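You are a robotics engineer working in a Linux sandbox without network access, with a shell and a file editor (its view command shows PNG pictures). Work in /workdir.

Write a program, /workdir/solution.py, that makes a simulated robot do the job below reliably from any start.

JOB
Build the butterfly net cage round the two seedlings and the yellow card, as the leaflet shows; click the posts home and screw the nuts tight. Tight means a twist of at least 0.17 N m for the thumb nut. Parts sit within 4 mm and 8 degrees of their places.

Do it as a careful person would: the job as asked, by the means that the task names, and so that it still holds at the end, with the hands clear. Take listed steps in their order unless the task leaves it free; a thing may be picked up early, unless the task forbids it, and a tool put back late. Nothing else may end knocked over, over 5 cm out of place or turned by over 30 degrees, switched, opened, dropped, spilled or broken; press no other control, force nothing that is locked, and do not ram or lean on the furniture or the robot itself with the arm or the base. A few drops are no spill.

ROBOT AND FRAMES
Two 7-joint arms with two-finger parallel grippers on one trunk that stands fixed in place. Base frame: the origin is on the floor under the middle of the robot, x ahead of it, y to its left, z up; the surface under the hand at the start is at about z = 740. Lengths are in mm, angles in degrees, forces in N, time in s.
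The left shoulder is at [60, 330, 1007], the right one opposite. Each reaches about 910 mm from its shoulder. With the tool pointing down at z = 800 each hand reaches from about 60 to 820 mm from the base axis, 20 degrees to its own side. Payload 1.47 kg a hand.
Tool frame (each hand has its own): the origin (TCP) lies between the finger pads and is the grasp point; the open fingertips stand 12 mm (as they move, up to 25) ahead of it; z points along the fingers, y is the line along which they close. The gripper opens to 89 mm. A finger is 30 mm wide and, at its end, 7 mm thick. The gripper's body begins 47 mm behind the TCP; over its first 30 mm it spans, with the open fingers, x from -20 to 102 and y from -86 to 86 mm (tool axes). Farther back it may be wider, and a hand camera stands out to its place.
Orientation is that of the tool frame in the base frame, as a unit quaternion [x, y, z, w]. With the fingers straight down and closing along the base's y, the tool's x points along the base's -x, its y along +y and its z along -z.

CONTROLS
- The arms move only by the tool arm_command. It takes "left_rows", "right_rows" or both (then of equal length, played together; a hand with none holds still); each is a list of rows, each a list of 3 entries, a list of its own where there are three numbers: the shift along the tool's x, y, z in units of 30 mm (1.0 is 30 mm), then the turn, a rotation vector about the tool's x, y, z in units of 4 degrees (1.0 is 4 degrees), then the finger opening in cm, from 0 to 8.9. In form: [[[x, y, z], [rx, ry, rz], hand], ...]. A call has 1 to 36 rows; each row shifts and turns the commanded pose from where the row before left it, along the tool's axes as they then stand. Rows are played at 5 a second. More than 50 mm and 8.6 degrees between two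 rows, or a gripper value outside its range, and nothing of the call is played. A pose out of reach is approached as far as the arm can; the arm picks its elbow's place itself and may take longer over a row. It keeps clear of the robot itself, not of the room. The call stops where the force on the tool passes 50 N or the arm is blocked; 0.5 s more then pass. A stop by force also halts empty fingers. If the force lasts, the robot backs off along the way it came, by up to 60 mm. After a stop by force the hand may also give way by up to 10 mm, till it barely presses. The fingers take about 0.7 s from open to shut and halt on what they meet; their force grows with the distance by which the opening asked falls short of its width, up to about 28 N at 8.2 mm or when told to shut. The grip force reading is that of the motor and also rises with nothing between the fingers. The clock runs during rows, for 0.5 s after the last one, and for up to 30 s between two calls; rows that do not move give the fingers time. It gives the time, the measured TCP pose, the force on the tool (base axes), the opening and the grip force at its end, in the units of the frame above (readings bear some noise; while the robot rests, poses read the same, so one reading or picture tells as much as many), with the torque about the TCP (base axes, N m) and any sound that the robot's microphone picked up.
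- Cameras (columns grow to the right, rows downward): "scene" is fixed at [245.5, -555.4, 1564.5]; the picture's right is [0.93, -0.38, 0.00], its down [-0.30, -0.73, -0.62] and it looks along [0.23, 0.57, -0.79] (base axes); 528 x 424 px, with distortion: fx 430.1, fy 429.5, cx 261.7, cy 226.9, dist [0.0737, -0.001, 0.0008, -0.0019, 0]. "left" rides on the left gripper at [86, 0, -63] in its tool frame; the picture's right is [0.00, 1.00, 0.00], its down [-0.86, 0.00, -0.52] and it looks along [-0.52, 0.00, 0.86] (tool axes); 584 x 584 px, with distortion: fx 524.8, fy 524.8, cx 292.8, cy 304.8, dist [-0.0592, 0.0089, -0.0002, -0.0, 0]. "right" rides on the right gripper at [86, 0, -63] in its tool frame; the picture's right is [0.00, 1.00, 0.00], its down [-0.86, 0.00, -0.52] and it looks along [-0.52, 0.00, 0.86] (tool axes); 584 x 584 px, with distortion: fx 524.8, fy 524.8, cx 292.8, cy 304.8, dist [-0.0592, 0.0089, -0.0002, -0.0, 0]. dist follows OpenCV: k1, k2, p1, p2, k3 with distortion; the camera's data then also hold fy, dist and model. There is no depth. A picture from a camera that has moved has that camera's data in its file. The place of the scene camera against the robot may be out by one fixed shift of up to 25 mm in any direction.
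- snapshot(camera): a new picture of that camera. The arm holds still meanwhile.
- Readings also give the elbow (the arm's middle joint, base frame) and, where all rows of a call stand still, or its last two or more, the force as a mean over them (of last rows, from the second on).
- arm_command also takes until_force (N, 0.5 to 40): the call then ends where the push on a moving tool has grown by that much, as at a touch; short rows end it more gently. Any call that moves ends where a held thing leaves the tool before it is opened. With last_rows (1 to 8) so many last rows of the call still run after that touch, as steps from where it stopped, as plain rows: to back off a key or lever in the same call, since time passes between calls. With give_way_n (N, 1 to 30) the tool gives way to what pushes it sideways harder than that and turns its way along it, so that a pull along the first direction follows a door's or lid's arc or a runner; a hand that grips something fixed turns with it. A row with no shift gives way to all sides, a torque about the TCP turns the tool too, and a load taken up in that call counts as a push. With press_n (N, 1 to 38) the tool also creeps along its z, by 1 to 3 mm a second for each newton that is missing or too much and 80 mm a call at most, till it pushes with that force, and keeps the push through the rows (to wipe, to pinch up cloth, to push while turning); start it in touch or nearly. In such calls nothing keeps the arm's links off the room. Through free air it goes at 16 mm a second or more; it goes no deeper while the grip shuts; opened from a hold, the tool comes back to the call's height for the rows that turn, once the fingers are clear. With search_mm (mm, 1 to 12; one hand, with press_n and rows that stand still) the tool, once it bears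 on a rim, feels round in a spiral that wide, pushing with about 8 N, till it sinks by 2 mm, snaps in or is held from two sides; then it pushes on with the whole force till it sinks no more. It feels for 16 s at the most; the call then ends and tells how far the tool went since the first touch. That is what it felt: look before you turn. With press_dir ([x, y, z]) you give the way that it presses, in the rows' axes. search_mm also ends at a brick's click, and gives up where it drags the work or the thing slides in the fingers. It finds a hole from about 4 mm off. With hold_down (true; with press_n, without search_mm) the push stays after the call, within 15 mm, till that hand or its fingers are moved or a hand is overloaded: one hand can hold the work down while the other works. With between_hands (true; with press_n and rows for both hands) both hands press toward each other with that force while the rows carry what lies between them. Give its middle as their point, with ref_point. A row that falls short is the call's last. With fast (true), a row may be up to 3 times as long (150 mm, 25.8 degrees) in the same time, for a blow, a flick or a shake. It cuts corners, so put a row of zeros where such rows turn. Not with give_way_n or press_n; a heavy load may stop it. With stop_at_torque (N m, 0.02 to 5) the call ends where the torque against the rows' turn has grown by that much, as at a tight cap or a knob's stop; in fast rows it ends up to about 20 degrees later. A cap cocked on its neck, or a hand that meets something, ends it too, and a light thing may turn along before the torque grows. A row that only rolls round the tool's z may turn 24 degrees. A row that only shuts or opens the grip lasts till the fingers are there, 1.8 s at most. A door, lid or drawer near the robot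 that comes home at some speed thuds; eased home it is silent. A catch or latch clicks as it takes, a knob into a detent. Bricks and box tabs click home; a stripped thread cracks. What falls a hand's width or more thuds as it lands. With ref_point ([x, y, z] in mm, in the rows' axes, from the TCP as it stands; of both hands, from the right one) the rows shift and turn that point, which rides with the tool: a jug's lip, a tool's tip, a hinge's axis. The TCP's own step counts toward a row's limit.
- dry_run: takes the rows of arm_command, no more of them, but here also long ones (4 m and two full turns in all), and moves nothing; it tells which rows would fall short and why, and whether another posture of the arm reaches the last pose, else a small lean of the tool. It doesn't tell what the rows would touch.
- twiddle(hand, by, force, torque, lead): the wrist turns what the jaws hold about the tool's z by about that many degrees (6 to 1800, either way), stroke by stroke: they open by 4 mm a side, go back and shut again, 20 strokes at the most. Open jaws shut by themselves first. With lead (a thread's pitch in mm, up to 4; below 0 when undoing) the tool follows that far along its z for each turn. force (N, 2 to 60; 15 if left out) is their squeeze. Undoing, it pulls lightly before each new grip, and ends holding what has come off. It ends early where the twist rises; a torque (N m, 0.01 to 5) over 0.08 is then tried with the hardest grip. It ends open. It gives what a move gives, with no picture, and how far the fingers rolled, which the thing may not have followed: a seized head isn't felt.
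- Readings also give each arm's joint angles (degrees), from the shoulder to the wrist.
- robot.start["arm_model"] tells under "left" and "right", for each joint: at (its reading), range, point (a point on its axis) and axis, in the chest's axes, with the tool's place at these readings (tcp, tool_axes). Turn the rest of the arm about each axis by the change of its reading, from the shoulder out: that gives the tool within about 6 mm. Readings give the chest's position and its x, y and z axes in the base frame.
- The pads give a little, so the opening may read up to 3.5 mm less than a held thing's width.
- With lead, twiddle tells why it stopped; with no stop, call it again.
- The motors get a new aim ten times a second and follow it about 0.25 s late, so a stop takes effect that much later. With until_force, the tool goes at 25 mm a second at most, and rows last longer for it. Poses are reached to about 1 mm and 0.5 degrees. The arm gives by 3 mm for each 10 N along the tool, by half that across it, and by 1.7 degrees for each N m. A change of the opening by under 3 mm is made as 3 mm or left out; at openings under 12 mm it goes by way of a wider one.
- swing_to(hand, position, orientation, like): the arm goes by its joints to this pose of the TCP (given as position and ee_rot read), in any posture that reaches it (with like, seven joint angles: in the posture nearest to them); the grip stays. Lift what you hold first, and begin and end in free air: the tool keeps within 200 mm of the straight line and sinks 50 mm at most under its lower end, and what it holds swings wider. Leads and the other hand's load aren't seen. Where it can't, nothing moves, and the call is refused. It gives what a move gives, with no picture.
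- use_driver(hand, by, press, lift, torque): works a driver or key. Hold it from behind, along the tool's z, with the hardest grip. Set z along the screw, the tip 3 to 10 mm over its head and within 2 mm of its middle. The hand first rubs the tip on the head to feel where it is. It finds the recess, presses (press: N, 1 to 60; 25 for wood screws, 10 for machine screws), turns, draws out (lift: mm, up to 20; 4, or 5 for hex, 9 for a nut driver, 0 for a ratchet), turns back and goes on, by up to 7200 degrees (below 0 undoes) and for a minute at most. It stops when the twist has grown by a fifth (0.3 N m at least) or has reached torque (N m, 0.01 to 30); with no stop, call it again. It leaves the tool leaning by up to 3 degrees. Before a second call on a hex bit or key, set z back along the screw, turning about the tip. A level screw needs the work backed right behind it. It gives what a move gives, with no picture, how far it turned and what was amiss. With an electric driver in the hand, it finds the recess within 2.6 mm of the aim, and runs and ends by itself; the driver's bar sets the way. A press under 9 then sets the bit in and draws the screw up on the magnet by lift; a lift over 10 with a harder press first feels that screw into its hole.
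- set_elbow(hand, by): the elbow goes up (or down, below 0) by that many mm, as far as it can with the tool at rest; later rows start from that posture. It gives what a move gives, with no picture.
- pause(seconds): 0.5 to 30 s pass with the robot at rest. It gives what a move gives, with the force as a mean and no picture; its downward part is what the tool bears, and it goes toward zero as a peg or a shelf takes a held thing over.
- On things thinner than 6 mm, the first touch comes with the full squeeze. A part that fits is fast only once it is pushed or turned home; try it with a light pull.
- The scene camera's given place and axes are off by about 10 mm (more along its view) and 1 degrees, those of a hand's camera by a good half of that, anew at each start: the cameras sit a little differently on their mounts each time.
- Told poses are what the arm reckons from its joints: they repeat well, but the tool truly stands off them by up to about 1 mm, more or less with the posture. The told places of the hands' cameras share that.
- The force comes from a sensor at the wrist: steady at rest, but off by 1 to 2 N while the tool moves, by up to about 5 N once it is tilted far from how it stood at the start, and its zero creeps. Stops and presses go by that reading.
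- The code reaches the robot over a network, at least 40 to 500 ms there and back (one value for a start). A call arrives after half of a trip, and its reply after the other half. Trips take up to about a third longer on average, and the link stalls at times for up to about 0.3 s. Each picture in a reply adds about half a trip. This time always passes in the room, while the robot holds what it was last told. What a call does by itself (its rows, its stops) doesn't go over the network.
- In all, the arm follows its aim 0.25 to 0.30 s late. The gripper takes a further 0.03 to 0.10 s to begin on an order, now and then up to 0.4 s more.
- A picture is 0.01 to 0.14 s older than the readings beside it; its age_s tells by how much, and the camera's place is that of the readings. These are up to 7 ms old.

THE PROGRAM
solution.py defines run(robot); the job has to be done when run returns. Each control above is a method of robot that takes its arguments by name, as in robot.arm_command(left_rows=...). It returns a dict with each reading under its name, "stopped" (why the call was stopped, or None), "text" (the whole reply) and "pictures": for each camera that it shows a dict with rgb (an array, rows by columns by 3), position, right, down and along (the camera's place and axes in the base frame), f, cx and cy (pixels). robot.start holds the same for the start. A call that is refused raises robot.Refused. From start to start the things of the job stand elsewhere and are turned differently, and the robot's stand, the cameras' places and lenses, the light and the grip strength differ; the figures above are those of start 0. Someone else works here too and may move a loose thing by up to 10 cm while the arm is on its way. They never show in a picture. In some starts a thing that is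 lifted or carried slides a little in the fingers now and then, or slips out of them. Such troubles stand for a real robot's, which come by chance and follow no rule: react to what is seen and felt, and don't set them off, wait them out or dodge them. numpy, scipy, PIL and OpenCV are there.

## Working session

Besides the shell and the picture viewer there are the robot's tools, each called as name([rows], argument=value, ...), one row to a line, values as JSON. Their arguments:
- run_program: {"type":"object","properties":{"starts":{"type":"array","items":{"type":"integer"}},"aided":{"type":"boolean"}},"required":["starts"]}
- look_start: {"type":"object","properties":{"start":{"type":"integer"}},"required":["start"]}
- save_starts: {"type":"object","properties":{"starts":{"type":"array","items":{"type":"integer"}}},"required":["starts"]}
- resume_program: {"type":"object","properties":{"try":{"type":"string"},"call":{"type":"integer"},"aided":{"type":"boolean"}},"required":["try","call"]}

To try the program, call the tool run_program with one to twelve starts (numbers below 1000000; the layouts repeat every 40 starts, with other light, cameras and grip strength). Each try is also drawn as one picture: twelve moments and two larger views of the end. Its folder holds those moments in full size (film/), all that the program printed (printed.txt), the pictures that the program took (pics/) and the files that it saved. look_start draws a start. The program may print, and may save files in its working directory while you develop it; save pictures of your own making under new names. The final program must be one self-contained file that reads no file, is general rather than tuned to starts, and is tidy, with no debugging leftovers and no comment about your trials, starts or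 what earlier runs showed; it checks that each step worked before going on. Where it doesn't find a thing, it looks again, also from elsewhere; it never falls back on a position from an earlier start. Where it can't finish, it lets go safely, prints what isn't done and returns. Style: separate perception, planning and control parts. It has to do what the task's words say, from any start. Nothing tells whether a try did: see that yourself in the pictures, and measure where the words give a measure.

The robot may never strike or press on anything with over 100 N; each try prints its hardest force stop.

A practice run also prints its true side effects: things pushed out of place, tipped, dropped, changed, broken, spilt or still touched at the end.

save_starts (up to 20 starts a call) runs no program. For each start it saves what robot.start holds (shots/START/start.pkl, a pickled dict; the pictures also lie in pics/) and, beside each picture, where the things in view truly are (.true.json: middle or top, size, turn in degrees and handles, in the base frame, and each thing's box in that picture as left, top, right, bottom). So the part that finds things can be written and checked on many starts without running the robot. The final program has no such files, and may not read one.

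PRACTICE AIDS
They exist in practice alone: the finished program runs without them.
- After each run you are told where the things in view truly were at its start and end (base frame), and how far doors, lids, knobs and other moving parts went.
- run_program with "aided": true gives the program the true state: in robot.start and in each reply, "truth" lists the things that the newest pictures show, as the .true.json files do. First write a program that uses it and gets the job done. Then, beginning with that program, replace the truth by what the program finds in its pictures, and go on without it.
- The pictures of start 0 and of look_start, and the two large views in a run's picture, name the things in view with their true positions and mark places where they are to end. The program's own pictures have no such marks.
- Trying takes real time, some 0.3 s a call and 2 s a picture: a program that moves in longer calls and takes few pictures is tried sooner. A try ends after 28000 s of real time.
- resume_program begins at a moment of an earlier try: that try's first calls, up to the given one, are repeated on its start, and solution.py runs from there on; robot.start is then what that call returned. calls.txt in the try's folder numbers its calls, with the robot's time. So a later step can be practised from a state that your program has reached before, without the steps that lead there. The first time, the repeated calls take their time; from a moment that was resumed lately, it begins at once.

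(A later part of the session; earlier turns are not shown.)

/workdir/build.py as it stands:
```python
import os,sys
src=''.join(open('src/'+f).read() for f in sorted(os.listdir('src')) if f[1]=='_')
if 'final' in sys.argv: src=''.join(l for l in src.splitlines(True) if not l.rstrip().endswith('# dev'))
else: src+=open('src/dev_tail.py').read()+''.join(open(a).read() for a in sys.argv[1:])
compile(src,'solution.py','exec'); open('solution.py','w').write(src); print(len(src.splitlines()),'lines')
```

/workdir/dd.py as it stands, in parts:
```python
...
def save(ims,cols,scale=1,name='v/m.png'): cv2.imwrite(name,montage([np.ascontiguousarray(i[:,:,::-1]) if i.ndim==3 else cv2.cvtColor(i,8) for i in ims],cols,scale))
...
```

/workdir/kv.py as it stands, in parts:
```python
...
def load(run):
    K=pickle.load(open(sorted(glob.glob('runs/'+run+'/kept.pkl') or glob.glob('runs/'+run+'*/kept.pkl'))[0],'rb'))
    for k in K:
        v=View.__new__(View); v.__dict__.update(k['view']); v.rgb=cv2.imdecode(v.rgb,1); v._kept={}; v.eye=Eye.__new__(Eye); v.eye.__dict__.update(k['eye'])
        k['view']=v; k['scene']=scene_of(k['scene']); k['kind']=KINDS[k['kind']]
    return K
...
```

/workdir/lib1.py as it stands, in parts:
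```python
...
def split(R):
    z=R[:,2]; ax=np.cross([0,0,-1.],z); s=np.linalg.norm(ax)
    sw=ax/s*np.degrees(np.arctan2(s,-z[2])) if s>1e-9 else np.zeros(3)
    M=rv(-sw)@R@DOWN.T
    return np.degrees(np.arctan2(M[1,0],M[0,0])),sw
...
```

```bash
cd /workdir; python3 build.py; cat > dl.py <<'E'
import sys,glob
# python3 dl.py RUN kind [n]: log from the deliberate drop of a kind on
for f in sorted(glob.glob('runs/'+sys.argv[1]+'*/log.txt')):
    L=[l.rstrip() for l in open(f) if not any(w in l for w in (' dry ',' swung ','UNWIND','unwound',' cage ','MISHAP dropped'))]
    i=[k for k,l in enumerate(L) if 'DROPPED' in l and sys.argv[2] in l]
    if not i: continue
    print('==',f[5:17]); n=int(sys.argv[3]) if len(sys.argv)>3 else 12
    for l in L[i[0]:i[0]+n]:
        print(' '.join(l.split()[:1]+l.split()[2:])[:int(sys.argv[4]) if len(sys.argv)>4 else 130])
        if 'STEP FAILED' in l or ' seated ' in l: break
E
python3 dl.py 051 roof 5
```

```text
2527 lines
== 051_start252
#827 DROPPED roof 0.46 [652.1 252.6 921.7]
#849 looked round [652.1 252.6 770.1] 4 [1.00 0.98/166]
#849 found roof [674.6 306. 762.9] 174
#860 examined twice roof [1.00 0.94/108] [-0.4 0.6 -0.8] 176.61
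#860 MISHAP no roof can be got at
== 051_start253
#864 DROPPED roof 0.57 [596. 37.4 923.7]
#889 looked round [596. 37.4 786.9] 4 [0.98 0.95/211]
#889 found roof [666.6 58.9 839.3] 133
#890 MISHAP no hand can look there
#890 MISHAP no hand can look there
== 051_start254
#1743 DROPPED roof 0.73 [526.5 121.9 921.8]
#1765 looked round [526.5 121.9 786.4] 4 [1.00 0.97/157]
#1765 found roof [532.4 159. 880.8] 170
#1776 examined twice roof [0.95 0.84/102] [ 0.2 -0.1 -0.2] 170.35
#1776 MISHAP no roof can be got at
== 051_start255
#1495 DROPPED roof 0.57 [501.7 215.8 923.2]
#1517 looked round [501.7 215.8 769.7] 4 [1.00 0.96/147]
#1517 found roof [519.7 313.4 766.6] 174
#1528 examined twice roof [1.00 0.94/109] [-0.1 -0.2 2. ] 174.76
#1528 MISHAP no roof can be got at
== 051_start256
#1327 DROPPED roof 0.82 [518.1 54.1 909.8]
#1349 looked round [518.1 54.1 787.7] 4 [0.99 0.95/136]
#1349 found roof [523.9 90.2 885.2] 173
#1360 examined twice roof [1.00 0.94/68] [ 0.3 -0.2 -0.1] 172.70
#1360 MISHAP no roof can be got at
== 051_start257
#817 DROPPED roof 0.30 [622.2 212.3 921.6]
#839 looked round [622.2 212.3 769.6] 4 [1.00 0.98/170]
#839 found roof [620.5 219.9 764. ] 180
#850 examined twice roof [1.00 0.55/70] [-0.4 0.1 0. ] 179.46
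#850 MISHAP no roof can be got at
== 051_start258
#940 DROPPED roof 0.58 [543.6 231.9 921.6]
#962 looked round [543.6 231.9 786.4] 4 [1.00 0.97/167]
#962 found roof [555.6 343.2 770.7] 173
#973 examined twice roof [1.00 0.94/109] [-0.5 0.3 -2.7] 172.25
#973 MISHAP no roof can be got at
== 051_start259
#781 DROPPED roof 0.92 [667.1 33.2 910.4]
#806 looked round [667.1 33.2 786.2] 4 [0.96 0.95/1256]
#806 found roof [670.6 54.6 879.1] 5
#813 take roof left 0.60 [670.5 52.2 909.3] 168.19 [ 4.6 -0.1 0. ]
#823 examined twice roof [0.97 0.95/622] [-0.1 0.2 0.1] 4.70
```

```bash
cd /workdir; python3 dl.py 051 card 26; grep -n -A16 "def roof_shape" src/b_kit.py
```

```text
== 051_start252
#112 DROPPED yellow card 0.33 [ 592.7 -163.2 912.7]
#134 looked round [ 592.7 -163.2 770.1] 4 [0.89 0.82/192]
#134 found yellow card [ 558.6 -250.2 772.2] 90
#136 take yellow card right 4.50 [ 538.9 -296.3 776.6] -113.89 [ 64.2 -27.1 0. ] 78.00 13 0 3 0.01
#146 examined twice yellow card [0.95 0.88/117] [-0.3 -0.2 -0.6] 90.07
#158 gripped 2.80 [-0.6 -0.1 -0.3] [-0.5 -0.1 -0.1] [ -32. 33. 11. 127. 81. 66. -157.]
#164 held [0.96 0.71/27] [-0.4 -0. -0.1] [ 0. 0.3 -0.1] 2.80
#172 lowered 0.09 [ 0.1 -0.6 0. ] [ 0.2 -0.2 0.1]
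#174 take yellow card right 0.60 [ 589.1 -285. 811. ] -90.28 [-0. -0. 0.]
#182 examined yellow card [0.66 0.50/26] [-0.5 -0.3 0. ] [ 0. -0. 0.6]
#192 examined twice yellow card [0.95 0.92/103] [-0.3 -0.1 0. ] 0.00
#209 gripped 2.80 [-0.4 -0.4 -0.2] [0.3 0.3 0.1] [-14. 25. 20. 113. -12. 44. -77.]
#214 held [1.00 0.84/21] [-1. 0. 0.2] [0. 0.9 0. ] 2.80
#222 lowered 13.11 [ 0.1 -0.3 -0.6] [-0.1 0.2 13.1]
#223 searched 0.31 [-7.3 5.7 0.3]
#231 seated yellow card [1.00 0.90/48] [ 0.2 -0.1 -0.1] [ 0.1 0.4 -0.1]
== 051_start253
#104 DROPPED yellow card 1.00 [550.7 -69.9 819.7]
#126 looked round [550.7 -69.9 788. ] 4 [0.99 0.98/304]
#126 found yellow card [499.7 -41.5 769. ] 91
#128 drag left [12.5 21.7 0. ] 139.81 [ 0. -0. 0.]
#134 dragged [12.7 21.8 -0.6] [ 0.1 -0.1 2.4]
#156 looked round [512.2 -19.8 788. ] 4 [1.00 0.99/307]
#156 found yellow card [511.5 -22.9 769. ] 91
#158 drag left [ 0. 25. 0.] 141.99 [ 0. -0. 0.]
#164 dragged [-0.2 24.6 -0.6] [-1.9 0.5 11.8]
#186 looked round [511.5 2.1 788. ] 4 [0.96 0.92/296]
#186 found yellow card [511.7 0.6 770. ] 90
#187 take yellow card left 5.20 [470.3 -8.2 784.8] 89.19 [ -2.5 -45.3 0. ] 78.00 13 45 3 0.00
#197 examined twice yellow card [0.96 0.88/146] [-0.3 0.1 -0.3] 90.57
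#214 gripped 11.20 [-1.8 0.2 7.6] [ 0.4 -0.9 4. ] [ 12. 27. 38. 129. -108. 44. 46.]
#214 MISHAP the yellow card is not in the fingers
#218 take yellow card right 9.60 [469.7 -18. 784.7] -90.71 [ -3.1 -45.5 0. ] 78.00 13 45 3 0.00
#228 examined twice yellow card [0.99 0.95/151] [ 4.2 0.7 -0.6] 90.92
#228 MOVED a yellow card has to be taken in another way
#228 STEP FAILED yellow card
== 051_start254
#103 DROPPED yellow card 0.46 [ 493.9 -102.6 911.7]
#125 looked round [ 493.9 -102.6 769. ] 4 [0.65 0.57/118]
#145 looked round [580.1 -13.6 787. ] 4 [0.54 0.42/69]
#169 looked round [ 580.1 -202.2 769. ] 4 [0.64 0.33/54]
#189 looked round [337.3 -13.6 769. ] 4 [1.00 0.94/67]
#209 looked round [ 337.3 -202.2 769. ] 4 [0.92 0.84/105]
#209 found yellow card [ 488.3 -146.5 758.3] 93
#220 examined twice yellow card [0.79 0.35/28] [ 3.9 0.2 -4.4] 89.08
#220 MISHAP no yellow card can be got at
#231 examined twice yellow card [0.88 0.66/52] [-1.6 -0.7 -0.5] 89.86
#231 MISHAP no yellow card can be got at
#242 examined twice yellow card [0.87 0.36/52] [1.2 0.3 0.1] 89.25
#242 MISHAP no yellow card can be got at
#243 STEP FAILED yellow card
== 051_start255
#103 DROPPED yellow card 1.00 [450.8 80.6 820.8]
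#125 looked round [450.8 80.6 787.7] 4 [1.00 0.99/312]
#125 found yellow card [502.4 57.5 769.5] 90
#127 take yellow card right 10.60 [529.3 59.7 792. ] -176.37 [-1.1 -0.2 0. ] 66 1.30 0.00 45 90.00
#138 examined twice yellow card [0.98 0.93/149] [-0. -0.9 -0.5] 89.58
#150 gripped 44.80 [-0.6 -0.5 -0.2] [-0.3 -0.7 0.4] [ 25. 39. 17. 94. -13. 48. 44.]
#155 held [1.00 0.50/13] [0.1 1.5 0.1] [ 0.8 -0.1 -0. ] 44.80
#163 lowered -0.11 [-0.4 -0.4 0.1] [ 0.2 -0.4 -0.1]
#168 take yellow card left 8.30 [444.5 224.2 783.9] 159.93 [-42.3 15.4 0. ] 78.00 13 45 3 0.00
#178 examined twice yellow card [0.91 0.79/138] [-0.6 0.9 -0. ] 90.13
#191 gripped 12.80 [-0.9 -0.1 5.9] [ 1.1 -0.1 2.3] [-24. 20. 20. 133. 58. 48. -52.]
#191 MISHAP the yellow card is not in the fingers
#195 take yellow card left 9.20 [483.3 225.3 784.4] 179.46 [-45.1 -1.5 0. ] 78.00 13 45 3 0.00
#206 examined twice yellow card [0.99 0.96/150] [-0.9 -4.9 -0. ] 90.19
#219 gripped 13.10 [-0.8 0.4 5.9] [ 1.3 -0.6 2.5] [-40. 32. 39. 122. 28. 54. -45.]
#219 MISHAP the yellow card is not in the fingers
#222 STEP FAILED yellow card
== 051_start256
#109 DROPPED yellow card 0.79 [499.3 -10.4 831.6]
#131 looked round [499.3 -10.4 787.7] 4 [1.00 0.98/306]
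#131 found yellow card [556.6 0.2 769.4] 90
#133 take yellow card right 10.70 [542.6 1.4 791.8] 176.25 [-0.5 -0.2 0. ] 25 1.30 0.00 45 90.00
#143 examined twice yellow card [0.97 0.91/147] [-0.3 -0.4 -0.3] 89.83
#143 MOVED a yellow card has to be taken in another way
#153 examined twice yellow card [0.99 0.96/150] [ 0.1 -0.1 -0.2] 89.51
#154 take yellow card right 10.70 [570.2 -1.6 791.6] 176.42 [ 1.3 -0.6 0. ] 53 1.30 0.00 45 90.00
#164 examined twice yellow card [0.98 0.95/149] [ 0.1 0.2 -0. ] 89.34
#180 gripped 45.20 [-0.4 -0.3 1.4] [-0.1 -0.4 0.6] [ 5. 43. 35. 94. -29. 51. 54.]
#185 held [1.00 0.50/13] [-0.1 0.5 -0.1] [-0.6 0.1 0. ] 44.80
#193 lowered -0.04 [ 0.4 -0.4 0.6] [ 0.3 0.3 -0. ]
#197 take yellow card left 8.30 [544.3 174.4 784. ] 179.97 [-45. 0. 0.] 78.00 13 45 3 0.00
#207 examined twice yellow card [0.84 0.67/126] [-0.3 1.1 1.7] 90.61
#223 gripped 12.10 [-0.5 1.4 5.3] [0.7 0. 2.1] [-30. 32. 35. 121. 49. 39. -41.]
#223 MISHAP the yellow card is not in the fingers
#227 take yellow card left 9.30 [552.6 175.5 785.3] -161.03 [-43.1 -18. 0. ] 78.00 13 45 3 0.00
#238 examined twice yellow card [0.87 0.73/132] [-0.8 -3.9 -0.5] 90.63
#247 gripped 11.50 [1.1 1.2 5.2] [ 1.4 -0.4 3.8] [-53. 46. 62. 131. 32. 9. -20.]
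#247 MISHAP the yellow card is not in the fingers
#251 STEP FAILED yellow card
== 051_start257
#105 DROPPED yellow card 0.19 [ 540.8 -323.8 912.8]
#127 looked round [ 540.8 -323.8 769.6] 4 [0.63 0.45/123]
#127 found yellow card [ 532.9 -245.3 774.2] 91
#138 examined twice yellow card [0.60 0.44/63] [ 0.4 0.3 -1.5] 90.76
#158 looked round [ 532.9 -245.3 769.6] 4 [0.60 0.47/120]
#178 looked round [ 630. -302. 769.6] 4 [0.90 0.86/96]
#178 found yellow card [ 538.1 -244.7 772.3] 90
#178 MOVED a yellow card is not where it was
#188 examined twice yellow card [0.88 0.81/105] [-0. -0. -0.1] 89.89
#188 MISHAP no yellow card can be got at
#199 examined twice yellow card [0.88 0.80/106] [0.1 0.1 0.2] 89.91
#199 MISHAP no yellow card can be got at
#201 STEP FAILED yellow card
== 051_start258
#107 DROPPED yellow card 0.57 [491.5 -12.5 873.2]
#129 looked round [491.5 -12.5 769.7] 4 [0.90 0.77/268]
#129 found yellow card [378.5 12. 750.6] 89
#141 examined twice yellow card [0.90 0.79/126] [-0.2 -0.9 0.4] 87.98
#142 take yellow card left 12.50 [397.1 21.7 778.2] -152.51 [-9.8 15.2 0. ] 66 1.30 0.00 45 90.00
#152 examined twice yellow card [0.92 0.82/126] [-0.2 0.2 -0.6] 88.32
#169 gripped 44.80 [ 0. -0.3 0.6] [ 0.3 -0.3 0.4] [ 11. 23. 26. 124. 10. 43. 56.]
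#174 held [1.00 0.52/13] [-0.1 -0.9 -0.3] [-1.5 -0. 0. ] 44.80
#181 lowered -1.72 [ 0.4 -0.1 1.6] [ 0.5 0.1 -1.7]
#183 take yellow card left 6.30 [544.5 273.3 784. ] 179.77 [-45. 0.2 0. ] 78.00 13 45 3 0.00
#196 examined twice yellow card [0.91 0.79/139] [-0.4 0.1 -0.4] 89.59
#207 gripped 12.70 [-0.2 -0.7 5.3] [ 0.1 -0.1 2.8] [-43. 37. 37. 116. 33. 48. -37.]
#207 MISHAP the yellow card is not in the fingers
#211 take yellow card left 7.80 [564.1 273. 784.6] -161.27 [-42.2 -16. 0. ] 78.00 13 45 3 0.00
#222 examined twice yellow card [0.92 0.79/139] [-1. -4.2 -0.2] 89.68
#230 gripped 13.60 [0. 0.2 6. ] [1.4 0.9 2.8] [-65. 46. 60. 129. 19. 22. -16.]
#230 MISHAP the yellow card is not in the fingers
#234 STEP FAILED yellow card
== 051_start259
#105 DROPPED yellow card 1.00 [ 638.8 -305.2 865.4]
#127 looked round [ 638.8 -305.2 769.2] 4 [0.91 0.83/111]
#127 found yellow card [ 639. -334.4 789.1] 0
#129 take yellow card right 0.70 [ 639. -336.9 811.1] 90.08 [-7.8 -0.1 0. ]
#134 examined yellow card [1.00 0.89/39] [-0.1 0.2 0. ] [-0. 0. 0.3]
#141 gripped 2.70 [0.4 0.2 0.4] [0. 0.2 0.4] [-36. 42. 46. 98. -43. 59. 118.]
#146 held [1.00 0.85/20] [-0.7 -0. -0.5] [-0.1 0.3 -0. ] 2.70
#154 lowered 0.21 [0.7 0.2 1.1] [-0.6 -0.8 0.2]
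#162 seated yellow card [1.00 0.90/47] [0.1 0.5 0.1] [-0.3 0.3 -0. ]
195:def roof_shape():
196-    shape = Shape(5.0).add_solid(oblong(218, 148), 0, ROOF_PLATE, "white")
197-    shape.add_patch(oblong(218, 148), ROOF_PLATE, "white", trim=8)
198-    for x in (-45.9, 45.9):
199-        shape.add_patch(oblong(73.3, 95.4, x), ROOF_PLATE, "dark")
200-    for x, y in CORNERS:
201-        shape.add_patch(circle(7.5, x, y, sides=10), ROOF_PLATE, "dark")
202-    return shape.add_solid(circle(24.6), KNOB_TOP - 12, KNOB_TOP, "green", outline="sides top")
203-
204-
205-def nut_shape():
206-    shape = Shape(2.0).add_solid(circle(14.6), 0, 4, "dark", outline="sides bottom")
207-    shape.add_solid(circle(24.3, sides=30), 4, NUT_HEIGHT, "dark", outline=ALL_EDGES)
208-    for z in (0, NUT_HEIGHT):
209-        shape.add_patch(circle(6.3, sides=12), z, "dark")
210-    return shape
211-
```

```bash
cd /workdir; python3 - <<'E'
import glob,collections
c=collections.Counter(); takes=collections.Counter(); n=0; runs=0
for f in sorted(glob.glob('runs/0[2-5]*_start*/log.txt')):
    kind=None; k=0
    for l in open(f):
        if ' take ' in l: kind=' '.join(l.split(' take ')[1].split()[:2]).replace(' left','').replace(' right','')
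        if ' gripped ' in l: takes[kind]+=1
        if ' reply ' in l and 'left the tool' in l and not f.startswith(('runs/047','runs/048','runs/051')): c[kind]+=1; print(f[5:18],kind,end='; ')
print(); print(c); print(takes)
E
python3 dl.py 051 panel 22 118 | grep -v "looked round"
```

```text
021_start0/lo roof; 021_start0/lo thumb nut; 021_start0/lo thumb nut; 021_start29/l short panel; 023_start0/lo thumb nut; 024_start51/l yellow card; 027_start90/l seedling; 028_start43/l roof; 028_start51/l long panel; 032_start42/l None; 033_start42/l None; 033_start42/l None; 036_start109/ yellow card; 036_start150/ corner post; 041_start163/ corner post; 041_start185/ yellow card; 045_start192/ None; 045_start192/ None; 046_start192/ None; 046_start192/ None; 046_start192/ None; 046_start192/ None; 046_start192/ None; 049_start240/ thumb nut; 
Counter({None: 10, 'thumb nut': 4, 'yellow card': 3, 'roof': 2, 'corner post': 2, 'short panel': 1, 'seedling': 1, 'long panel': 1})
Counter({'corner post': 358, 'thumb nut': 235, 'seedling': 194, 'long panel': 151, 'short panel': 148, 'yellow card': 111, 'roof': 63})
== 051_start252
#739 DROPPED long panel 0.55 [622.4 -25.2 929. ]
#761 found long panel [ 629.4 -207.5 799.6] 0
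#763 take long panel right 0.50 [ 630.5 -189.5 838.1] -93.41 [ 0. -0. 0.]
#768 examined long panel [0.99 0.83/80] [ -0.2 -12.2 0. ] [ 0. 0. -0.]
#777 gripped 3.50 [ 0.4 -0.6 0.7] [-0.4 -0.2 0.2] [ 44. 36. -38. 97. 26. 56. -90.]
#782 held [0.68 0.53/26] [-0. 0.1 -0.3] [ 0.1 0.4 -0. ] 3.50
#786 poked 88.21 0 0
#787 lowered 0.41 [-0.2 -0.4 1.2] [0.5 1.2 0.4]
#795 seated long panel [1.00 0.90/84] [-0.1 -0.1 -0.1] [ 0.3 0. -0. ]
== 051_start253
#628 DROPPED long panel 0.20 [ 616.4 -282.8 907.8]
#650 found long panel [ 556. -304.9 773.8] 90
#652 take long panel left 6.30 [ 489.1 -232.4 786.2] 105.03 [ 10.9 -43.2 0. ] 99.00 18 45 4 0.00
#663 examined twice long panel [0.87 0.76/337] [-0.1 -0.1 0.8] 89.25
#675 gripped 15.20 [0.6 1.2 7.6] [ 1.8 -1. 6.1] [ 92. 65. -45. 75. -7. 43. 2.]
#675 MISHAP the long panel is not in the fingers
#681 take long panel right 6.30 [ 489.3 -232.1 787.2] 104.99 [ 10.5 -43. 0. ] 99.00 18 45 4 0.00
#691 examined twice long panel [0.41 0.32/152] [-0.3 -5. -0.9] 90.00
#711 found long panel [ 566.6 -306.1 773.9] 90
#711 MOVED a long panel is not where it was
#713 take long panel left 8.20 [ 496.9 -231.5 788.3] 62.98 [-20.5 -40.4 0. ] 99.00 13 45 4 0.00
#725 examined twice long panel [0.88 0.69/343] [-0.3 0.2 1.4] 89.81
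#735 gripped 14.00 [ 0.1 -1.3 3.3] [ 0.9 -1.4 1.5] [ 71. 48. -25. 93. -70. 5. 12.]
#735 MISHAP the long panel is not in the fingers
#739 STEP FAILED long panel
== 051_start254
#770 DROPPED long panel 0.73 [576. 38.1 940.4]
#812 found long panel [664.2 292.5 761.3] 76
#814 take long panel right 0.60 [ 628.1 -170.5 837. ] -89.89 [ 8. 0. -0.]
#820 examined long panel [0.94 0.50/83] [ 0.8 -1. 0. ] [ 0. 0. -0.]
#832 gripped 3.60 [-0.1 0.8 0.2] [ 0.1 0.2 -0.1] [ 19. 30. -6. 98. 14. 51. -86.]
#837 held [0.92 0.84/34] [ 0.4 -0.1 0.2] [-0. -0.1 0. ] 3.60
#843 poked 87.29 0 0
#844 lowered -0.11 [-0.1 0.1 3.3] [ 0.7 0.8 -0.1]
#852 seated long panel [1.00 0.91/91] [ 0.4 0.1 -1.1] [-0.1 0. -0.3]
== 051_start255
#873 DROPPED long panel 0.51 [524. -44. 940.5]
#915 found long panel [ 559.9 -306.9 795.9] 24
#917 take long panel right 2.80 [ 574.8 -349.2 839.1] 95.33 [ 0.5 -5.8 0. ] 99.00 26 30 4 0.00
#927 examined twice long panel [0.93 0.86/256] [-0.9 -0.3 -1.1] 24.65
#936 gripped 4.00 [-4.6 -0.2 6.5] [-0.8 0.2 3.5] [ 0. 14. 2. 123. -0. 38. 87.]
#942 held [0.96 0.85/42] [-0. -0. 6.4] [-0. -0.1 0. ] 3.50
#955 poked 88.16 0 0
#956 lowered 20.46 [-0.3 -0.2 0.3] [ 0.5 -0.7 20.5]
#957 pressed 20.56 [-0.4 -0.4 2.6]
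#958 lowered 20.56 [-0.3 -0.2 0. ] [ 0.7 0.4 20.6]
#959 pressed 20.36 [-0.4 0.1 2.3]
#960 lowered 20.36 [-0.4 -0.3 0.1] [ 0.5 0.6 20.4]
#961 pressed 20.36 [-0.4 -0.4 2.4]
#966 held [0.93 0.84/41] [ 0. -0. 6.6] [-0. -0.1 0.1] 3.50
#972 poked 88.54 0 0
#973 lowered 20.04 [ 0.1 -0.3 0.2] [ 0.2 1. 20. ]
#974 pressed 19.94 [-0.7 -1.1 2.9]
#975 lowered 20.04 [-0.4 -0.5 0.1] [ 0.3 1.1 20. ]
#976 pressed 19.94 [-0.4 -1. 2.8]
#977 lowered 20.04 [-0.1 -0.6 0.2] [ 0.3 1.1 20. ]
== 051_start256
#1195 DROPPED long panel 0.53 [534.9 -95.8 929.2]
#1217 found long panel [ 469.6 -189.4 774.1] 90
#1219 take long panel right 3.40 [ 425.8 -241.2 783.4] 179.74 [60.2 -0.3 0. ] 99.00 18 30 4 0.00
#1229 examined twice long panel [0.69 0.63/254] [-0.3 -0.2 -0.6] 89.89
#1239 gripped 11.20 [-0.7 -0.4 5. ] [-0.9 0.5 1. ] [ 13. 25. -29. 137. 72. 78. -72.]
#1239 MISHAP the long panel is not in the fingers
#1243 take long panel right 3.90 [ 425.6 -235.7 786.4] 179.70 [45.1 -0.1 0. ] 99.00 18 45 4 0.00
#1254 examined twice long panel [0.34 0.20/121] [-0.5 3.5 -4.6] 85.01
#1274 found long panel [ 468.5 -182.2 774.2] 90
#1274 MOVED a long panel is not where it was
#1275 take long panel right 3.40 [ 426.1 -235.2 783.4] -178.39 [59.8 0.9 -0. ] 99.00 18 30 4 0.00
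#1285 examined twice long panel [0.75 0.68/278] [-0. -0.2 -2. ] 89.15
#1302 gripped 10.80 [-0.9 0.3 5.4] [ 0.6 -0.6 1.8] [ 5. 23. -20. 137. 69. 74. -70.]
#1302 MISHAP the long panel is not in the fingers
#1305 STEP FAILED long panel
== 051_start257
#653 DROPPED long panel 0.51 [ 595.3 -155.1 929.9]
#675 found long panel [ 488.4 -179.4 767.9] 75
#677 take long panel right 4.10 [ 488.3 -219.8 786.5] -179.17 [45.3 -0.6 0. ] 99.00 26 30 4 0.00
#687 examined twice long panel [0.75 0.67/223] [-0.3 -0.1 0.7] 75.38
#699 gripped 13.30 [-2. -2.1 7.1] [ 0.8 -0.2 3.3] [ 6. 20. -10. 131. 65. 58. -56.]
#699 MISHAP the long panel is not in the fingers
#703 take long panel right 4.50 [ 488. -213.5 788. ] -179.34 [30.4 -0.7 0. ] 99.00 26 45 4 0.00
#714 examined twice long panel [0.75 0.67/228] [-3. -1.1 0. ] 75.43
#725 gripped 21.60 [-2.6 -2.6 7.9] [ 1.3 -0.5 4.5] [ -9. 14. 14. 136. 49. 38. -37.]
#725 MISHAP the long panel is not in the fingers
#729 take long panel right 4.00 [ 480.7 -236.3 790.1] 164.09 [ 57. -23.9 0. ] 99.00 13 15 4 0.00
#740 examined twice long panel [0.75 0.68/228] [-0.9 0.4 -0.2] 75.11
#757 gripped 6.40 [-1.2 0.1 1.7] [0.9 1.1 1.4] [-39. 22. 28. 141. 84. 52. -75.]
#762 held [0.98 0.81/42] [ 2.7 -0. -0.3] [ 0. -1. -0.1] 4.00
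#775 poked 92.10 0 0
#776 lowered 0.60 [-0.4 -0.4 -1. ] [-0.5 1.3 0.6]
#784 seated long panel [1.00 0.91/86] [-0.2 -0.1 0.3] [ 0.1 -0.3 0.2]
== 051_start258
#803 DROPPED long panel 0.67 [573.2 67.8 939.7]
#825 found long panel [654.6 38.2 761.9] 74
#827 take long panel left 4.60 [598.8 -6.3 788.5] 107.82 [ 19.3 -55.3 0. ] 99.00 13 15 4 0.00
#837 examined twice long panel [0.71 0.66/271] [-0. -0. -0.5] 74.18
#847 gripped 7.60 [-0.4 1.1 2.9] [0.8 1.4 0.5] [ 65. 44. -25. 104. -78. 38. 44.]
#852 held [0.82 0.67/28] [-0.3 -0.2 -3. ] [ 0. 0.1 -0. ] 4.10
#855 poked 87.95 0 0
#856 lowered -1.75 [-1. 3.9 3.5] [ 0.3 0.6 -1.7]
#864 seated long panel [1.00 0.85/36] [ 0. -0. 0.6] [ 0. -0.1 0. ]
== 051_start259
#542 DROPPED short panel 0.46 [656.7 -66.2 934.1]
#568 found short panel [ 593.5 -133.3 771.4] 72
#570 take short panel right 4.50 [ 629.4 -134.1 794.2] -135.48 [34.3 11.9 -0. ] 99.00 26 45 4 0.00
#580 examined twice short panel [0.84 0.74/190] [-0.2 -0.4 -0.5] 73.08
#588 MISHAP the hand met something on its way to a part
#591 take short panel right 8.30 [ 632.4 -170.3 797.2] -117.51 [22.8 22. -0. ] 99.00 13 45 4 0.00
#605 examined twice short panel [0.44 0.23/99] [-2.3 -4.7 -2.4] 73.59
#625 found short panel [ 591.2 -134.4 771.5] 82
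#625 MOVED a short panel is not where it was
#627 take short panel left 10.50 [ 572.7 -185.2 784.8] 36.50 [-36.8 -34.7 0. ] 59.00 13 45 4 0.00
#637 examined twice short panel [0.79 0.71/213] [-0.4 0. -1.7] 81.30
#637 MOVED a short panel has to be taken in another way
#640 drag right [ 34.6 -20. 0. ] 110.24 [ 0. -0. 0.]
#646 dragged [ 34.2 -19.1 0.9] [-1.1 1.4 3.7]
#668 found short panel [ 616.1 -151.7 774.4] 89
#668 STEP FAILED short panel
```

```bash
cd /workdir; cat src/d_mgfallen.py
```

```text
VOXEL, SEARCH_BOX = 3.0, np.array([240.0, 240.0, 90.0])         # half the size of the space that is searched
LOOK_ALIKES = {                                                 # turns that hardly change where a part's colour is
    CARD: [shift(), turn(y=180)],
    POST: [turn(y=flip) @ turn(z=roll) for flip in (0, 180) for roll in (0, 30, 60)],
    SHORT_PANEL: [shift(), turn(y=90)],
    LONG_PANEL: [shift()],
    ROOF: [shift(), turn(y=180)],
}


def standing_out(view, kind, scene):
    """Where a view shows narrow patches of a kind's colour. Known things and the table count less."""
    def painted(weight, points, value):
        return cv2.fillConvexPoly(weight, cv2.convexHull(np.int32(view.project(points))), value)

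    tint = kind.shape.solids[0].tint
    marked = view.marked("pale" if tint == "white" else tint) * view.unhidden()
    weight = painted(np.full_like(marked, 0.5), np.vstack(np.linspace(scene.board, scene.board[[1, 2, 3, 0]], 30)), 1)
    for shape, pose in scene.things():
        for solid in shape.solids:
            if (solid.tint or "green") == tint:
                painted(weight, apply(pose, solid.corners), 0.3)
    narrow = cv2.morphologyEx(marked, cv2.MORPH_TOPHAT, np.ones((27, 27) if kind in PANELS else (91, 91)))
    return narrow * cv2.erode(weight, np.ones((5, 5)))


class Cloud:
    """Where in the space near a point a kind's colour stands out in several views."""

    def __init__(self, kind, views, scene, near):
        self.corner = np.array([*near[:2] - SEARCH_BOX[:2], scene.board_height - BOARD_HEIGHT - VOXEL])
        self.size = np.int32(2 * SEARCH_BOX / VOXEL)
        points = np.moveaxis(np.indices(self.size, np.float32), 0, -1) * VOXEL + self.corner
        ground = blank_map()
        for top in (scene.board, scene.cage_top()):
            paint(ground, top, top[0, 2] - 1)
        self.values = np.mean([sample(standing_out(view, kind, scene), view.project(points)) for view in views], 0) ** 2
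        self.values *= points[..., 2] > sample(ground, cells(points))
        self.peaks = points[self.values >= np.sort(self.values, None)[-3000]]
        edges = kind.whole_shape.edges[kind.whole_shape.tints == kind.whole_shape.solids[0].tint]
        points, outward = np.moveaxis(edges[::len(edges) // 60 + 1, [0, 2]] - [kind.middle * UP, 0 * UP], 1, 0)
        self.coloured, self.bare = points - 2 * outward, points + 5 * outward

    def mean_at(self, values, points, places, turns):
        """The mean of some values at points of the part, for many places and turns of its middle."""
        moved = np.float32(points / VOXEL) @ np.float32(turns.inv().as_matrix())
        index = np.int32(moved + np.float32((places - self.corner) / VOXEL + 0.5)[:, None])
        return values[tuple(np.moveaxis(np.clip(index, 0, self.size - 1), -1, 0))].mean(1)

    def likely_poses(self, count):
        """Poses of the part's middle that suit the cloud: the best of many tries, improved step by step."""
        def scores():
            return (self.mean_at(values, self.coloured, places, turns)
                    - 0.6 * (grow == 1) * self.mean_at(values, self.bare, places, turns))

        def best_unlike(coarseness):
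            order = np.argsort(-scores())[:5000]
            marks = np.round(np.hstack([places[order], 25 * abs(turns[order].as_matrix()[:, 2])]) / coarseness)
            return order[np.sort(np.unique(marks, axis=0, return_index=True)[1])]

        chance = np.random.default_rng(0)
        turns = Rotation.from_quat(chance.normal(size=(150000, 4)))
        places = chance.choice(self.peaks, len(turns)) - turns.apply(chance.choice(self.coloured, len(turns)))
        for grow, kept, steps in ((3, 1500, (10, 8, 8, 6, 6)), (1, 600, (8, 6, 4, 4, 3)), (1, 100, (3, 2, 2, 1, 1))):
            values = np.pad(ndimage.gaussian_filter(ndimage.maximum_filter(self.values, grow), 0.7)[1:-1, 1:-1, 1:-1], 1)
            best = best_unlike(5)[:kept]
            for step in steps:
                parents = np.repeat(best, 30)
                changes = chance.normal(0, step, (len(parents), 6)) * chance.random((len(parents), 1))
                places = places[parents] + changes[:, :3]
                turns = Rotation.from_rotvec(np.radians(changes[:, 3:])) * turns[parents]
                best = scores().reshape(-1, 30).argmax(1) + 30 * np.arange(len(best))
            places, turns = places[best], turns[best]
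        return [shift(*places[k]) @ turn(*np.degrees(turns[k].as_rotvec())) for k in best_unlike(10)[:count]]


def fit_fallen(kind, views, scene, guess, without=None):
    """Fit a part in any attitude near a guess; returns its pose and the fit."""
    middle = shift(*apply(guess, kind.middle * UP))
    fit = fit_shapes([(kind.whole_shape, guess)], views, middle, [6, 6, 6, 8, 8, 8], scene.things(without), (8, 5, 3, 2, 2))
    return fit.move @ guess, fit


def find_fallen(kind, views, scene, near):
    """A part that has come to lie anyhow near a point, or None."""
    def best_fit(middles):
        results = [fit_fallen(kind, views, scene, middle @ shift(z=-kind.middle)) for middle in middles]
        return max(((pose @ shift(z=kind.middle), fit) for pose, fit in results), key=lambda result: result[1].score)

    def is_new(middle):
        points = apply(middle, cloud.coloured)
        return np.mean((scene.depths(points) > 0) | (points[:, 2] < [scene.ground(point) - 2 for point in points])) < 0.25

    cloud = Cloud(kind, views, scene, near)
    guesses = list(filter(is_new, cloud.likely_poses(12)))
    if not guesses:
        return None
    middle, fit = best_fit(pose @ other for pose in (best_fit(guesses)[0], guesses[0]) for other in LOOK_ALIKES[kind])
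    LAST.update(fallen=fit)  # dev
    if kind in PANELS and tilt_of(middle) > 90:
        middle = middle @ turn(y=180)
    return Part(kind, middle @ shift(z=-kind.middle)) if fit.share > 0.62 and fit.matched > 70 and is_new(middle) else None
```

```bash
cd /workdir; python3 dl.py 051 post 14 125 | grep -v -E "looked round| held |gripped"; ls runs/051_start252/film | head -20; cat kv.py | head -40
```

```text
== 051_start252
#328 DROPPED corner post 0.18 [ 499.3 -193.3 866.4]
#350 found corner post [ 514. -220.6 762.5] 88
#352 take corner post right 0.10 [ 479.6 -284.5 836. ] -179.78 [ 0. -0. 0.]
#357 examined corner post [0.21 0.20/10] [ 2.1 -2. 0. ] [ 0. 0. -2.3]
#367 examined twice corner post [0.17 0.10/17] [ 1.8 -4.5 0. ] 0.00
#387 found corner post [ 480.1 -298. 811.7] 14
#387 MOVED a corner post is not where it was
#388 take corner post right 0.10 [ 480.3 -303.6 833.9] 179.66 [14.3 0.5 -0. ] 111.50 52 0.00 22 0.00
#398 examined twice corner post [0.89 0.80/87] [ 0.1 -0.3 0.6] 14.27
#433 poked 8.30 0.00 0.00
== 051_start253
#322 DROPPED corner post 0.35 [ 497.8 -143.1 857.5]
#347 found corner post [ 492.1 -147.1 828.4] 0
#349 take corner post left -0.10 [ 492.1 -147.1 851.2] 122.82 [-0.1 -0. 0. ]
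#355 examined corner post [1.00 0.91/48] [0.2 0.2 0. ] [0. 0. 0.3]
#371 poked 8.38 0.00 0.00
#378 poked -0.02 0.00 1.40
#379 lowered -0.32 [0. 0.2 3.9] [-0.5 -0.1 -0.3]
#380 reply arm_command snap stopped in row 17 (left hand): the force on the tool changed by as much as was asked; the command
#380 pushed -4.72 [-1.9 1.2 2.7] 1
#388 seated corner post [0.93 0.83/40] [-0.1 0.1 -1.1] [ 0.1 0.1 -0. ]
== 051_start254
#415 DROPPED corner post 0.47 [413.1 23.3 840.6]
#437 found corner post [464.5 -10.6 777.7] 90
#439 take corner post right -0.10 [ 378.8 -155.2 834.8] 179.94 [ 0. -0. 0.]
#445 examined corner post [1.00 0.87/45] [0.3 0. 0. ] [0. 0. 0.3]
#470 poked 1.11 0.00 0.00
#471 lowered 0.81 [-0.3 0.5 1.1] [0.5 0.6 0.8]
#472 reply arm_command snap stopped in row 13 (right hand): the force on the tool passed its limit at 50 N (the readings are 
#472 pushed -4.69 [-1.2 1.9 1.7] 1
#480 seated corner post [1.00 0.88/38] [-0.2 -0. -0.5] [0. 0.3 0.7]
== 051_start255
#592 DROPPED corner post 0.38 [357.4 -96.7 839.4]
#614 found corner post [ 342.6 -123.7 811.6] 0
#616 take corner post left -0.10 [ 342.6 -123.8 834.4] 87.10 [ 0.2 -0. 0. ]
#622 examined corner post [0.80 0.54/38] [-0.1 -0.3 0. ] [ 0. -0. -0.5]
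#655 poked 1.09 0.00 0.00
#656 lowered 1.19 [ 0.4 0. -0.7] [ 0.2 -0.2 1.2]
#657 reply arm_command snap stopped in row 17 (left hand): the force on the tool changed by as much as was asked; the command
#657 pushed -4.41 [-2. 0.9 0.8] 1
#665 seated corner post [1.00 0.87/54] [ 0.1 0.1 -1.7] [ 0.1 0.1 -0.3]
== 051_start256
#819 DROPPED corner post 0.67 [438.5 67.1 847.9]
#841 found corner post [356.5 25.3 760.2] 90
#843 take corner post right -0.20 [ 379.6 -205.1 835.6] 179.95 [ 0. -0. 0.]
#849 examined corner post [1.00 0.87/43] [-0.1 0.4 0. ] [0. 0. 0.8]
#870 poked 1.92 0.00 0.00
#871 lowered 1.92 [ 0. -0.7 2.3] [0.5 0.8 1.9]
#872 reply arm_command snap stopped in row 15 (right hand): the force on the tool passed its limit at 51 N (the readings are 
#872 pushed -4.98 [-0.4 -0.8 1.6] 1
#880 seated corner post [1.00 0.88/37] [-0.4 -0.1 -0.6] [-0. 0.4 0.2]
== 051_start257
#294 DROPPED corner post 1.00 [609.9 75.9 829.9]
#319 found corner post [609.3 78.1 828.5] 0
#321 take corner post left -0.10 [609.3 78.1 851.4] 179.93 [-0. -0.2 0. ]
#326 examined corner post [0.87 0.69/42] [-0.4 -0. 0. ] [ 0. -0. -0.2]
#356 poked -0.03 0.00 0.00
#357 lowered -0.23 [-1.2 0.4 3.7] [-0.5 -0.3 -0.2]
#358 reply arm_command snap stopped in row 16 (left hand): the force on the tool changed by as much as was asked; the command
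#358 pushed -4.03 [-1.7 1.4 0.7] 1
#366 seated corner post [0.91 0.81/35] [-0.1 0.3 -0.5] [0.5 0.1 0.3]
== 051_start258
#378 DROPPED corner post 0.86 [558.5 215.2 868.3]
#400 found corner post [560.6 276.5 760.9] 90
#402 take corner post left -0.10 [ 379. -169.2 835.6] 88.32 [ 0. -0. 0.]
#407 examined corner post [0.83 0.11/37] [-0.8 -1. 0. ] [0. 0. 1.4]
#435 poked 2.66 0.00 0.00
#436 lowered 2.66 [ 0.2 -0.5 0.5] [ 0.2 -0.4 2.7]
#437 pushed -3.34 [-1.8 -0.4 2.3] 0
#438 pressed -3.64 [ 0.1 0.9 38.7] 0
#439 pushed -3.84 [-2.4 1.4 44.5] 0
#450 seated corner post [0.85 0.50/41] [-0.3 0. 0.7] [ 0.4 1.2 -0.5]
== 051_start259
#259 DROPPED corner post 1.00 [709.2 -63.9 828.4]
#285 found corner post [709.8 -63.1 828.3] 0
#287 take corner post right 0.20 [713.5 -63.1 851.5] -178.63 [ 0.2 -8. 0. ]
#292 examined corner post [0.70 0.47/34] [-0.2 -0.2 0. ] [-0. 0. -0.2]
#302 examined twice corner post [0.63 0.55/59] [-0.2 -0.3 0. ] 0.06
#332 poked 12.89 0.00 0.00
#335 poked 12.29 0.00 1.40
#342 poked 12.89 1.40 0.00
#349 poked 2.39 -1.40 0.00
#350 lowered 2.49 [ 0.4 -0.1 1.3] [-0.9 0.1 2.5]
#351 reply arm_command snap stopped in row 19 (right hand): the force on the tool changed by as much as was asked; the comman
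00_0s.png
01_48s.png
02_87s.png
03_165s.png
04_238s.png
05_375s.png
06_522s.png
07_761s.png
08_899s.png
09_1109s.png
10_1305s.png
11_1555s.png
from pl import *
import pl
KINDS={k.name:k for k in NEEDED}
def scene_of(s):
    return Scene(rigid(s['base']),s['board'],[(KINDS[n].holder,p) for n,p in s['holders']],[Part(KINDS[n],p) for n,p in s['loose']],[(KINDS[n],p) for n,p in s['built']])
def load(run):
    K=pickle.load(open(sorted(glob.glob('runs/'+run+'/kept.pkl') or glob.glob('runs/'+run+'*/kept.pkl'))[0],'rb'))
    for k in K:
        v=View.__new__(View); v.__dict__.update(k['view']); v.rgb=cv2.imdecode(v.rgb,1); v._kept={}; v.eye=Eye.__new__(Eye); v.eye.__dict__.update(k['eye'])
        k['view']=v; k['scene']=scene_of(k['scene']); k['kind']=KINDS[k['kind']]
    return K
def shown(view,g=1.3,scale=1):
    im=cv2.resize(gam(view.rgb,g),None,fx=scale,fy=scale,interpolation=cv2.INTER_CUBIC); return mark(im,view,scale)
def mark(im,view,scale=1,good=(0,0,255)):
    k=0
    for T,seen in zip(LAST['traces'],LAST['seen']):
        m=LAST['misses'][k:k+len(T.points)]; k+=len(m)
        if T.view is view:
            for p,e in zip(T.project(seen),m): cv2.circle(im,tuple(np.int32(((p+.5)*scale-.5)*16)),24,good if abs(e)<1.2 else (255,0,255) if e<90 else (255,0,0),-1,cv2.LINE_AA,4)
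    return im
```

```bash
cd /workdir; python3 - <<'E'
import glob,re
n=0
for f in sorted(glob.glob('runs/0[3-5]*_start*/log.txt')):
    L=[l.rstrip() for l in open(f)]
    idx=[i for i,l in enumerate(L) if ' pushed ' in l and not any(' pushed ' in m for m in L[i-4:i])]
    for i in idx:
        n+=1
        if L[i].endswith(' 0'):
            print(f[5:18],' | '.join(' '.join(l.split()[2:])[:52] for l in L[i-1:i+6] if any(w in l for w in ('lowered','searched','pushed','pressed','MISHAP','seated'))))
print(n)
E
sed -n '/^#402 /,/^#450 /p' runs/051_start258/log.txt | cut -c1-140; python3 - <<'E'
from kv import *
ims=[]
for run,call in (('051_start252',350),('051_start258',400),('051_start254',209),('051_start257',178)):
    K=[k for k in load(run) if k['tag']=='round' and call-22<k['call']<=call]
    ims.append(np.vstack([cv2.resize(gam(k['view'].rgb,1.3),(400,400)) for k in K[:2]]))
save(np.hstack(ims))
E
```

```text
041_start165/ searched -18.35 [ -1.2 2.3 -18.3] | pushed -49.85 [-0.6 -0.2 7. ] 0 | pressed -50.85 [-0.2 -1. 0.8] 0 | pushed -50.85 [ 0. -1. 0.7] 0 | MISHAP a post does not click home
049_start243/ searched -23.76 [ -3.4 0.7 -23.8] | pushed -49.86 [0.6 0.7 5.1] 0 | pressed -47.06 [1.5 1.2 2.8] 0 | pushed -46.96 [-0.3 1.3 1.2] 0 | MISHAP a post does not click home
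051_start256/ lowered 2.73 [ 0.8 -0.3 0. ] [ 0.2 -0.1 2.7] | pushed -3.07 [-1. 0. 0.8] 0 | pressed -3.27 [ 1.5 -0.4 37.8] 0 | pushed -3.47 [-1.1 0.7 42.9] 0 | seated corner post [0.98 0.87/51] [ 0.2 -0.2 -1.9] [
051_start258/ lowered 2.66 [ 0.2 -0.5 0.5] [ 0.2 -0.4 2.7] | pushed -3.34 [-1.8 -0.4 2.3] 0 | pressed -3.64 [ 0.1 0.9 38.7] 0 | pushed -3.84 [-2.4 1.4 44.5] 0 | seated corner post [0.85 0.50/41] [-0.3 0. 0.7] [ 0.
240
#402 t747 take corner post left -0.10 [ 379.  -169.2  835.6] 88.32 [ 0. -0.  0.]
#407 t758 examined corner post [0.83 0.11/37] [-0.8 -1.   0. ] [0.  0.  1.4]
#417 t772 gripped 22.00 [ 0.1 -0.1  0.5] [ 0.3 -0.1  0.2] [ 18.  44.  52.  94. -39.  61. -10.]
#422 t781 held [1.00 0.86/22] [-0.1  0.3 -0.1] [0.3 0.1 0. ] 22.00
#422 t781 cage [0.89 0.78/113] [-0.6 -0.4  0. ] -0.01
#435 t803 poked 2.66 0.00 0.00
#436 t805 lowered 2.66 [ 0.2 -0.5  0.5] [ 0.2 -0.4  2.7]
#437 t810 pushed -3.34 [-1.8 -0.4  2.3] 0
#438 t814 pressed -3.64 [ 0.1  0.9 38.7] 0
#439 t817 pushed -3.84 [-2.4  1.4 44.5] 0
#450 t833 cage [0.81 0.63/214] [-4.6  0.8  0.1] 0.20Traceback (most recent call last):
  File "<stdin>", line 6, in <module>
TypeError: save() missing 1 required positional argument: 'cols'
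```

View /workdir/v/m.png

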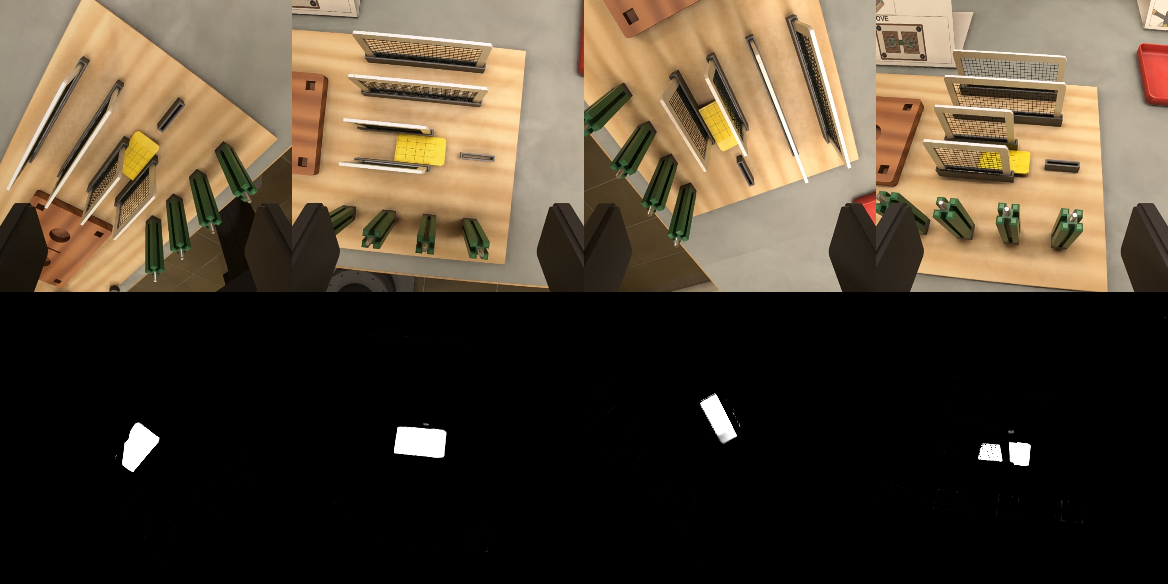

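```bash
cd /workdir; python3 - <<'E'
from kv import *
rows=[[],[]]
for run,call in (('051_start252',350),('051_start258',400),('051_start254',209),('051_start257',178)):
    K=[k for k in load(run) if k['tag']=='round' and call-22<k['call']<=call]
    for r,k in zip(rows,K[:2]): r.append(cv2.resize(gam(k['view'].rgb,1.3),(380,380)))
save(rows[0]+rows[1],4)
E
grep -n -E "take|MISHAP|found" runs/051_start252/log.txt | sed -n 24,42p | cut -c1-130
```

```text
60:#306 t496 take corner post left 0.20 [ 479.7 -223.5  836.3] 89.32 [-8.   0.1  0. ]
64:#328 t526 MISHAP dropped on purpose
66:#350 t558 found corner post [ 514.  -220.6  762.5] 88
67:#352 t569 take corner post right 0.10 [ 479.6 -284.5  836. ] -179.78 [ 0. -0.  0.]
71:#387 t617 found corner post [ 480.1 -298.   811.7] 14
73:#388 t617 take corner post right 0.10 [ 480.3 -303.6  833.9] 179.66 [14.3  0.5 -0. ] 111.50 52 0.00 22 0.00
85:#452 t727 take corner post left -0.10 [ 479.9 -154.9  836. ] 89.95 [ 0. -0.  0.]
98:#517 t828 take corner post left -0.00 [479.9 -89.9 836. ] 90.47 [ 0. -0.  0.]
110:#569 t914 MISHAP no corner post can be got at
112:#580 t947 MISHAP no corner post can be got at
114:#591 t979 MISHAP no corner post can be got at
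116:#602 t1010 MISHAP no corner post can be got at
119:#605 t1025 take short panel right 1.10 [ 564.5 -155.2  838.1] -90.19 [ 0. -0.  0.]
128:#647 t1101 take short panel left 1.80 [ 619.3 -159.7  838.9] 89.84 [-22.    0.1   0. ]
137:#684 t1170 take long panel right 1.80 [ 674.2 -165.9  840.4] -90.16 [38.  -0.1  0. ]
146:#723 t1236 take long panel right 0.60 [ 729.5 -171.2  838.2] -90.18 [ 8. -0.  0.]
150:#739 t1262 MISHAP dropped on purpose
152:#761 t1295 found long panel [ 629.4 -207.5  799.6] 0
153:#763 t1305 take long panel right 0.50 [ 630.5 -189.5  838.1] -93.41 [ 0. -0.  0.]
```

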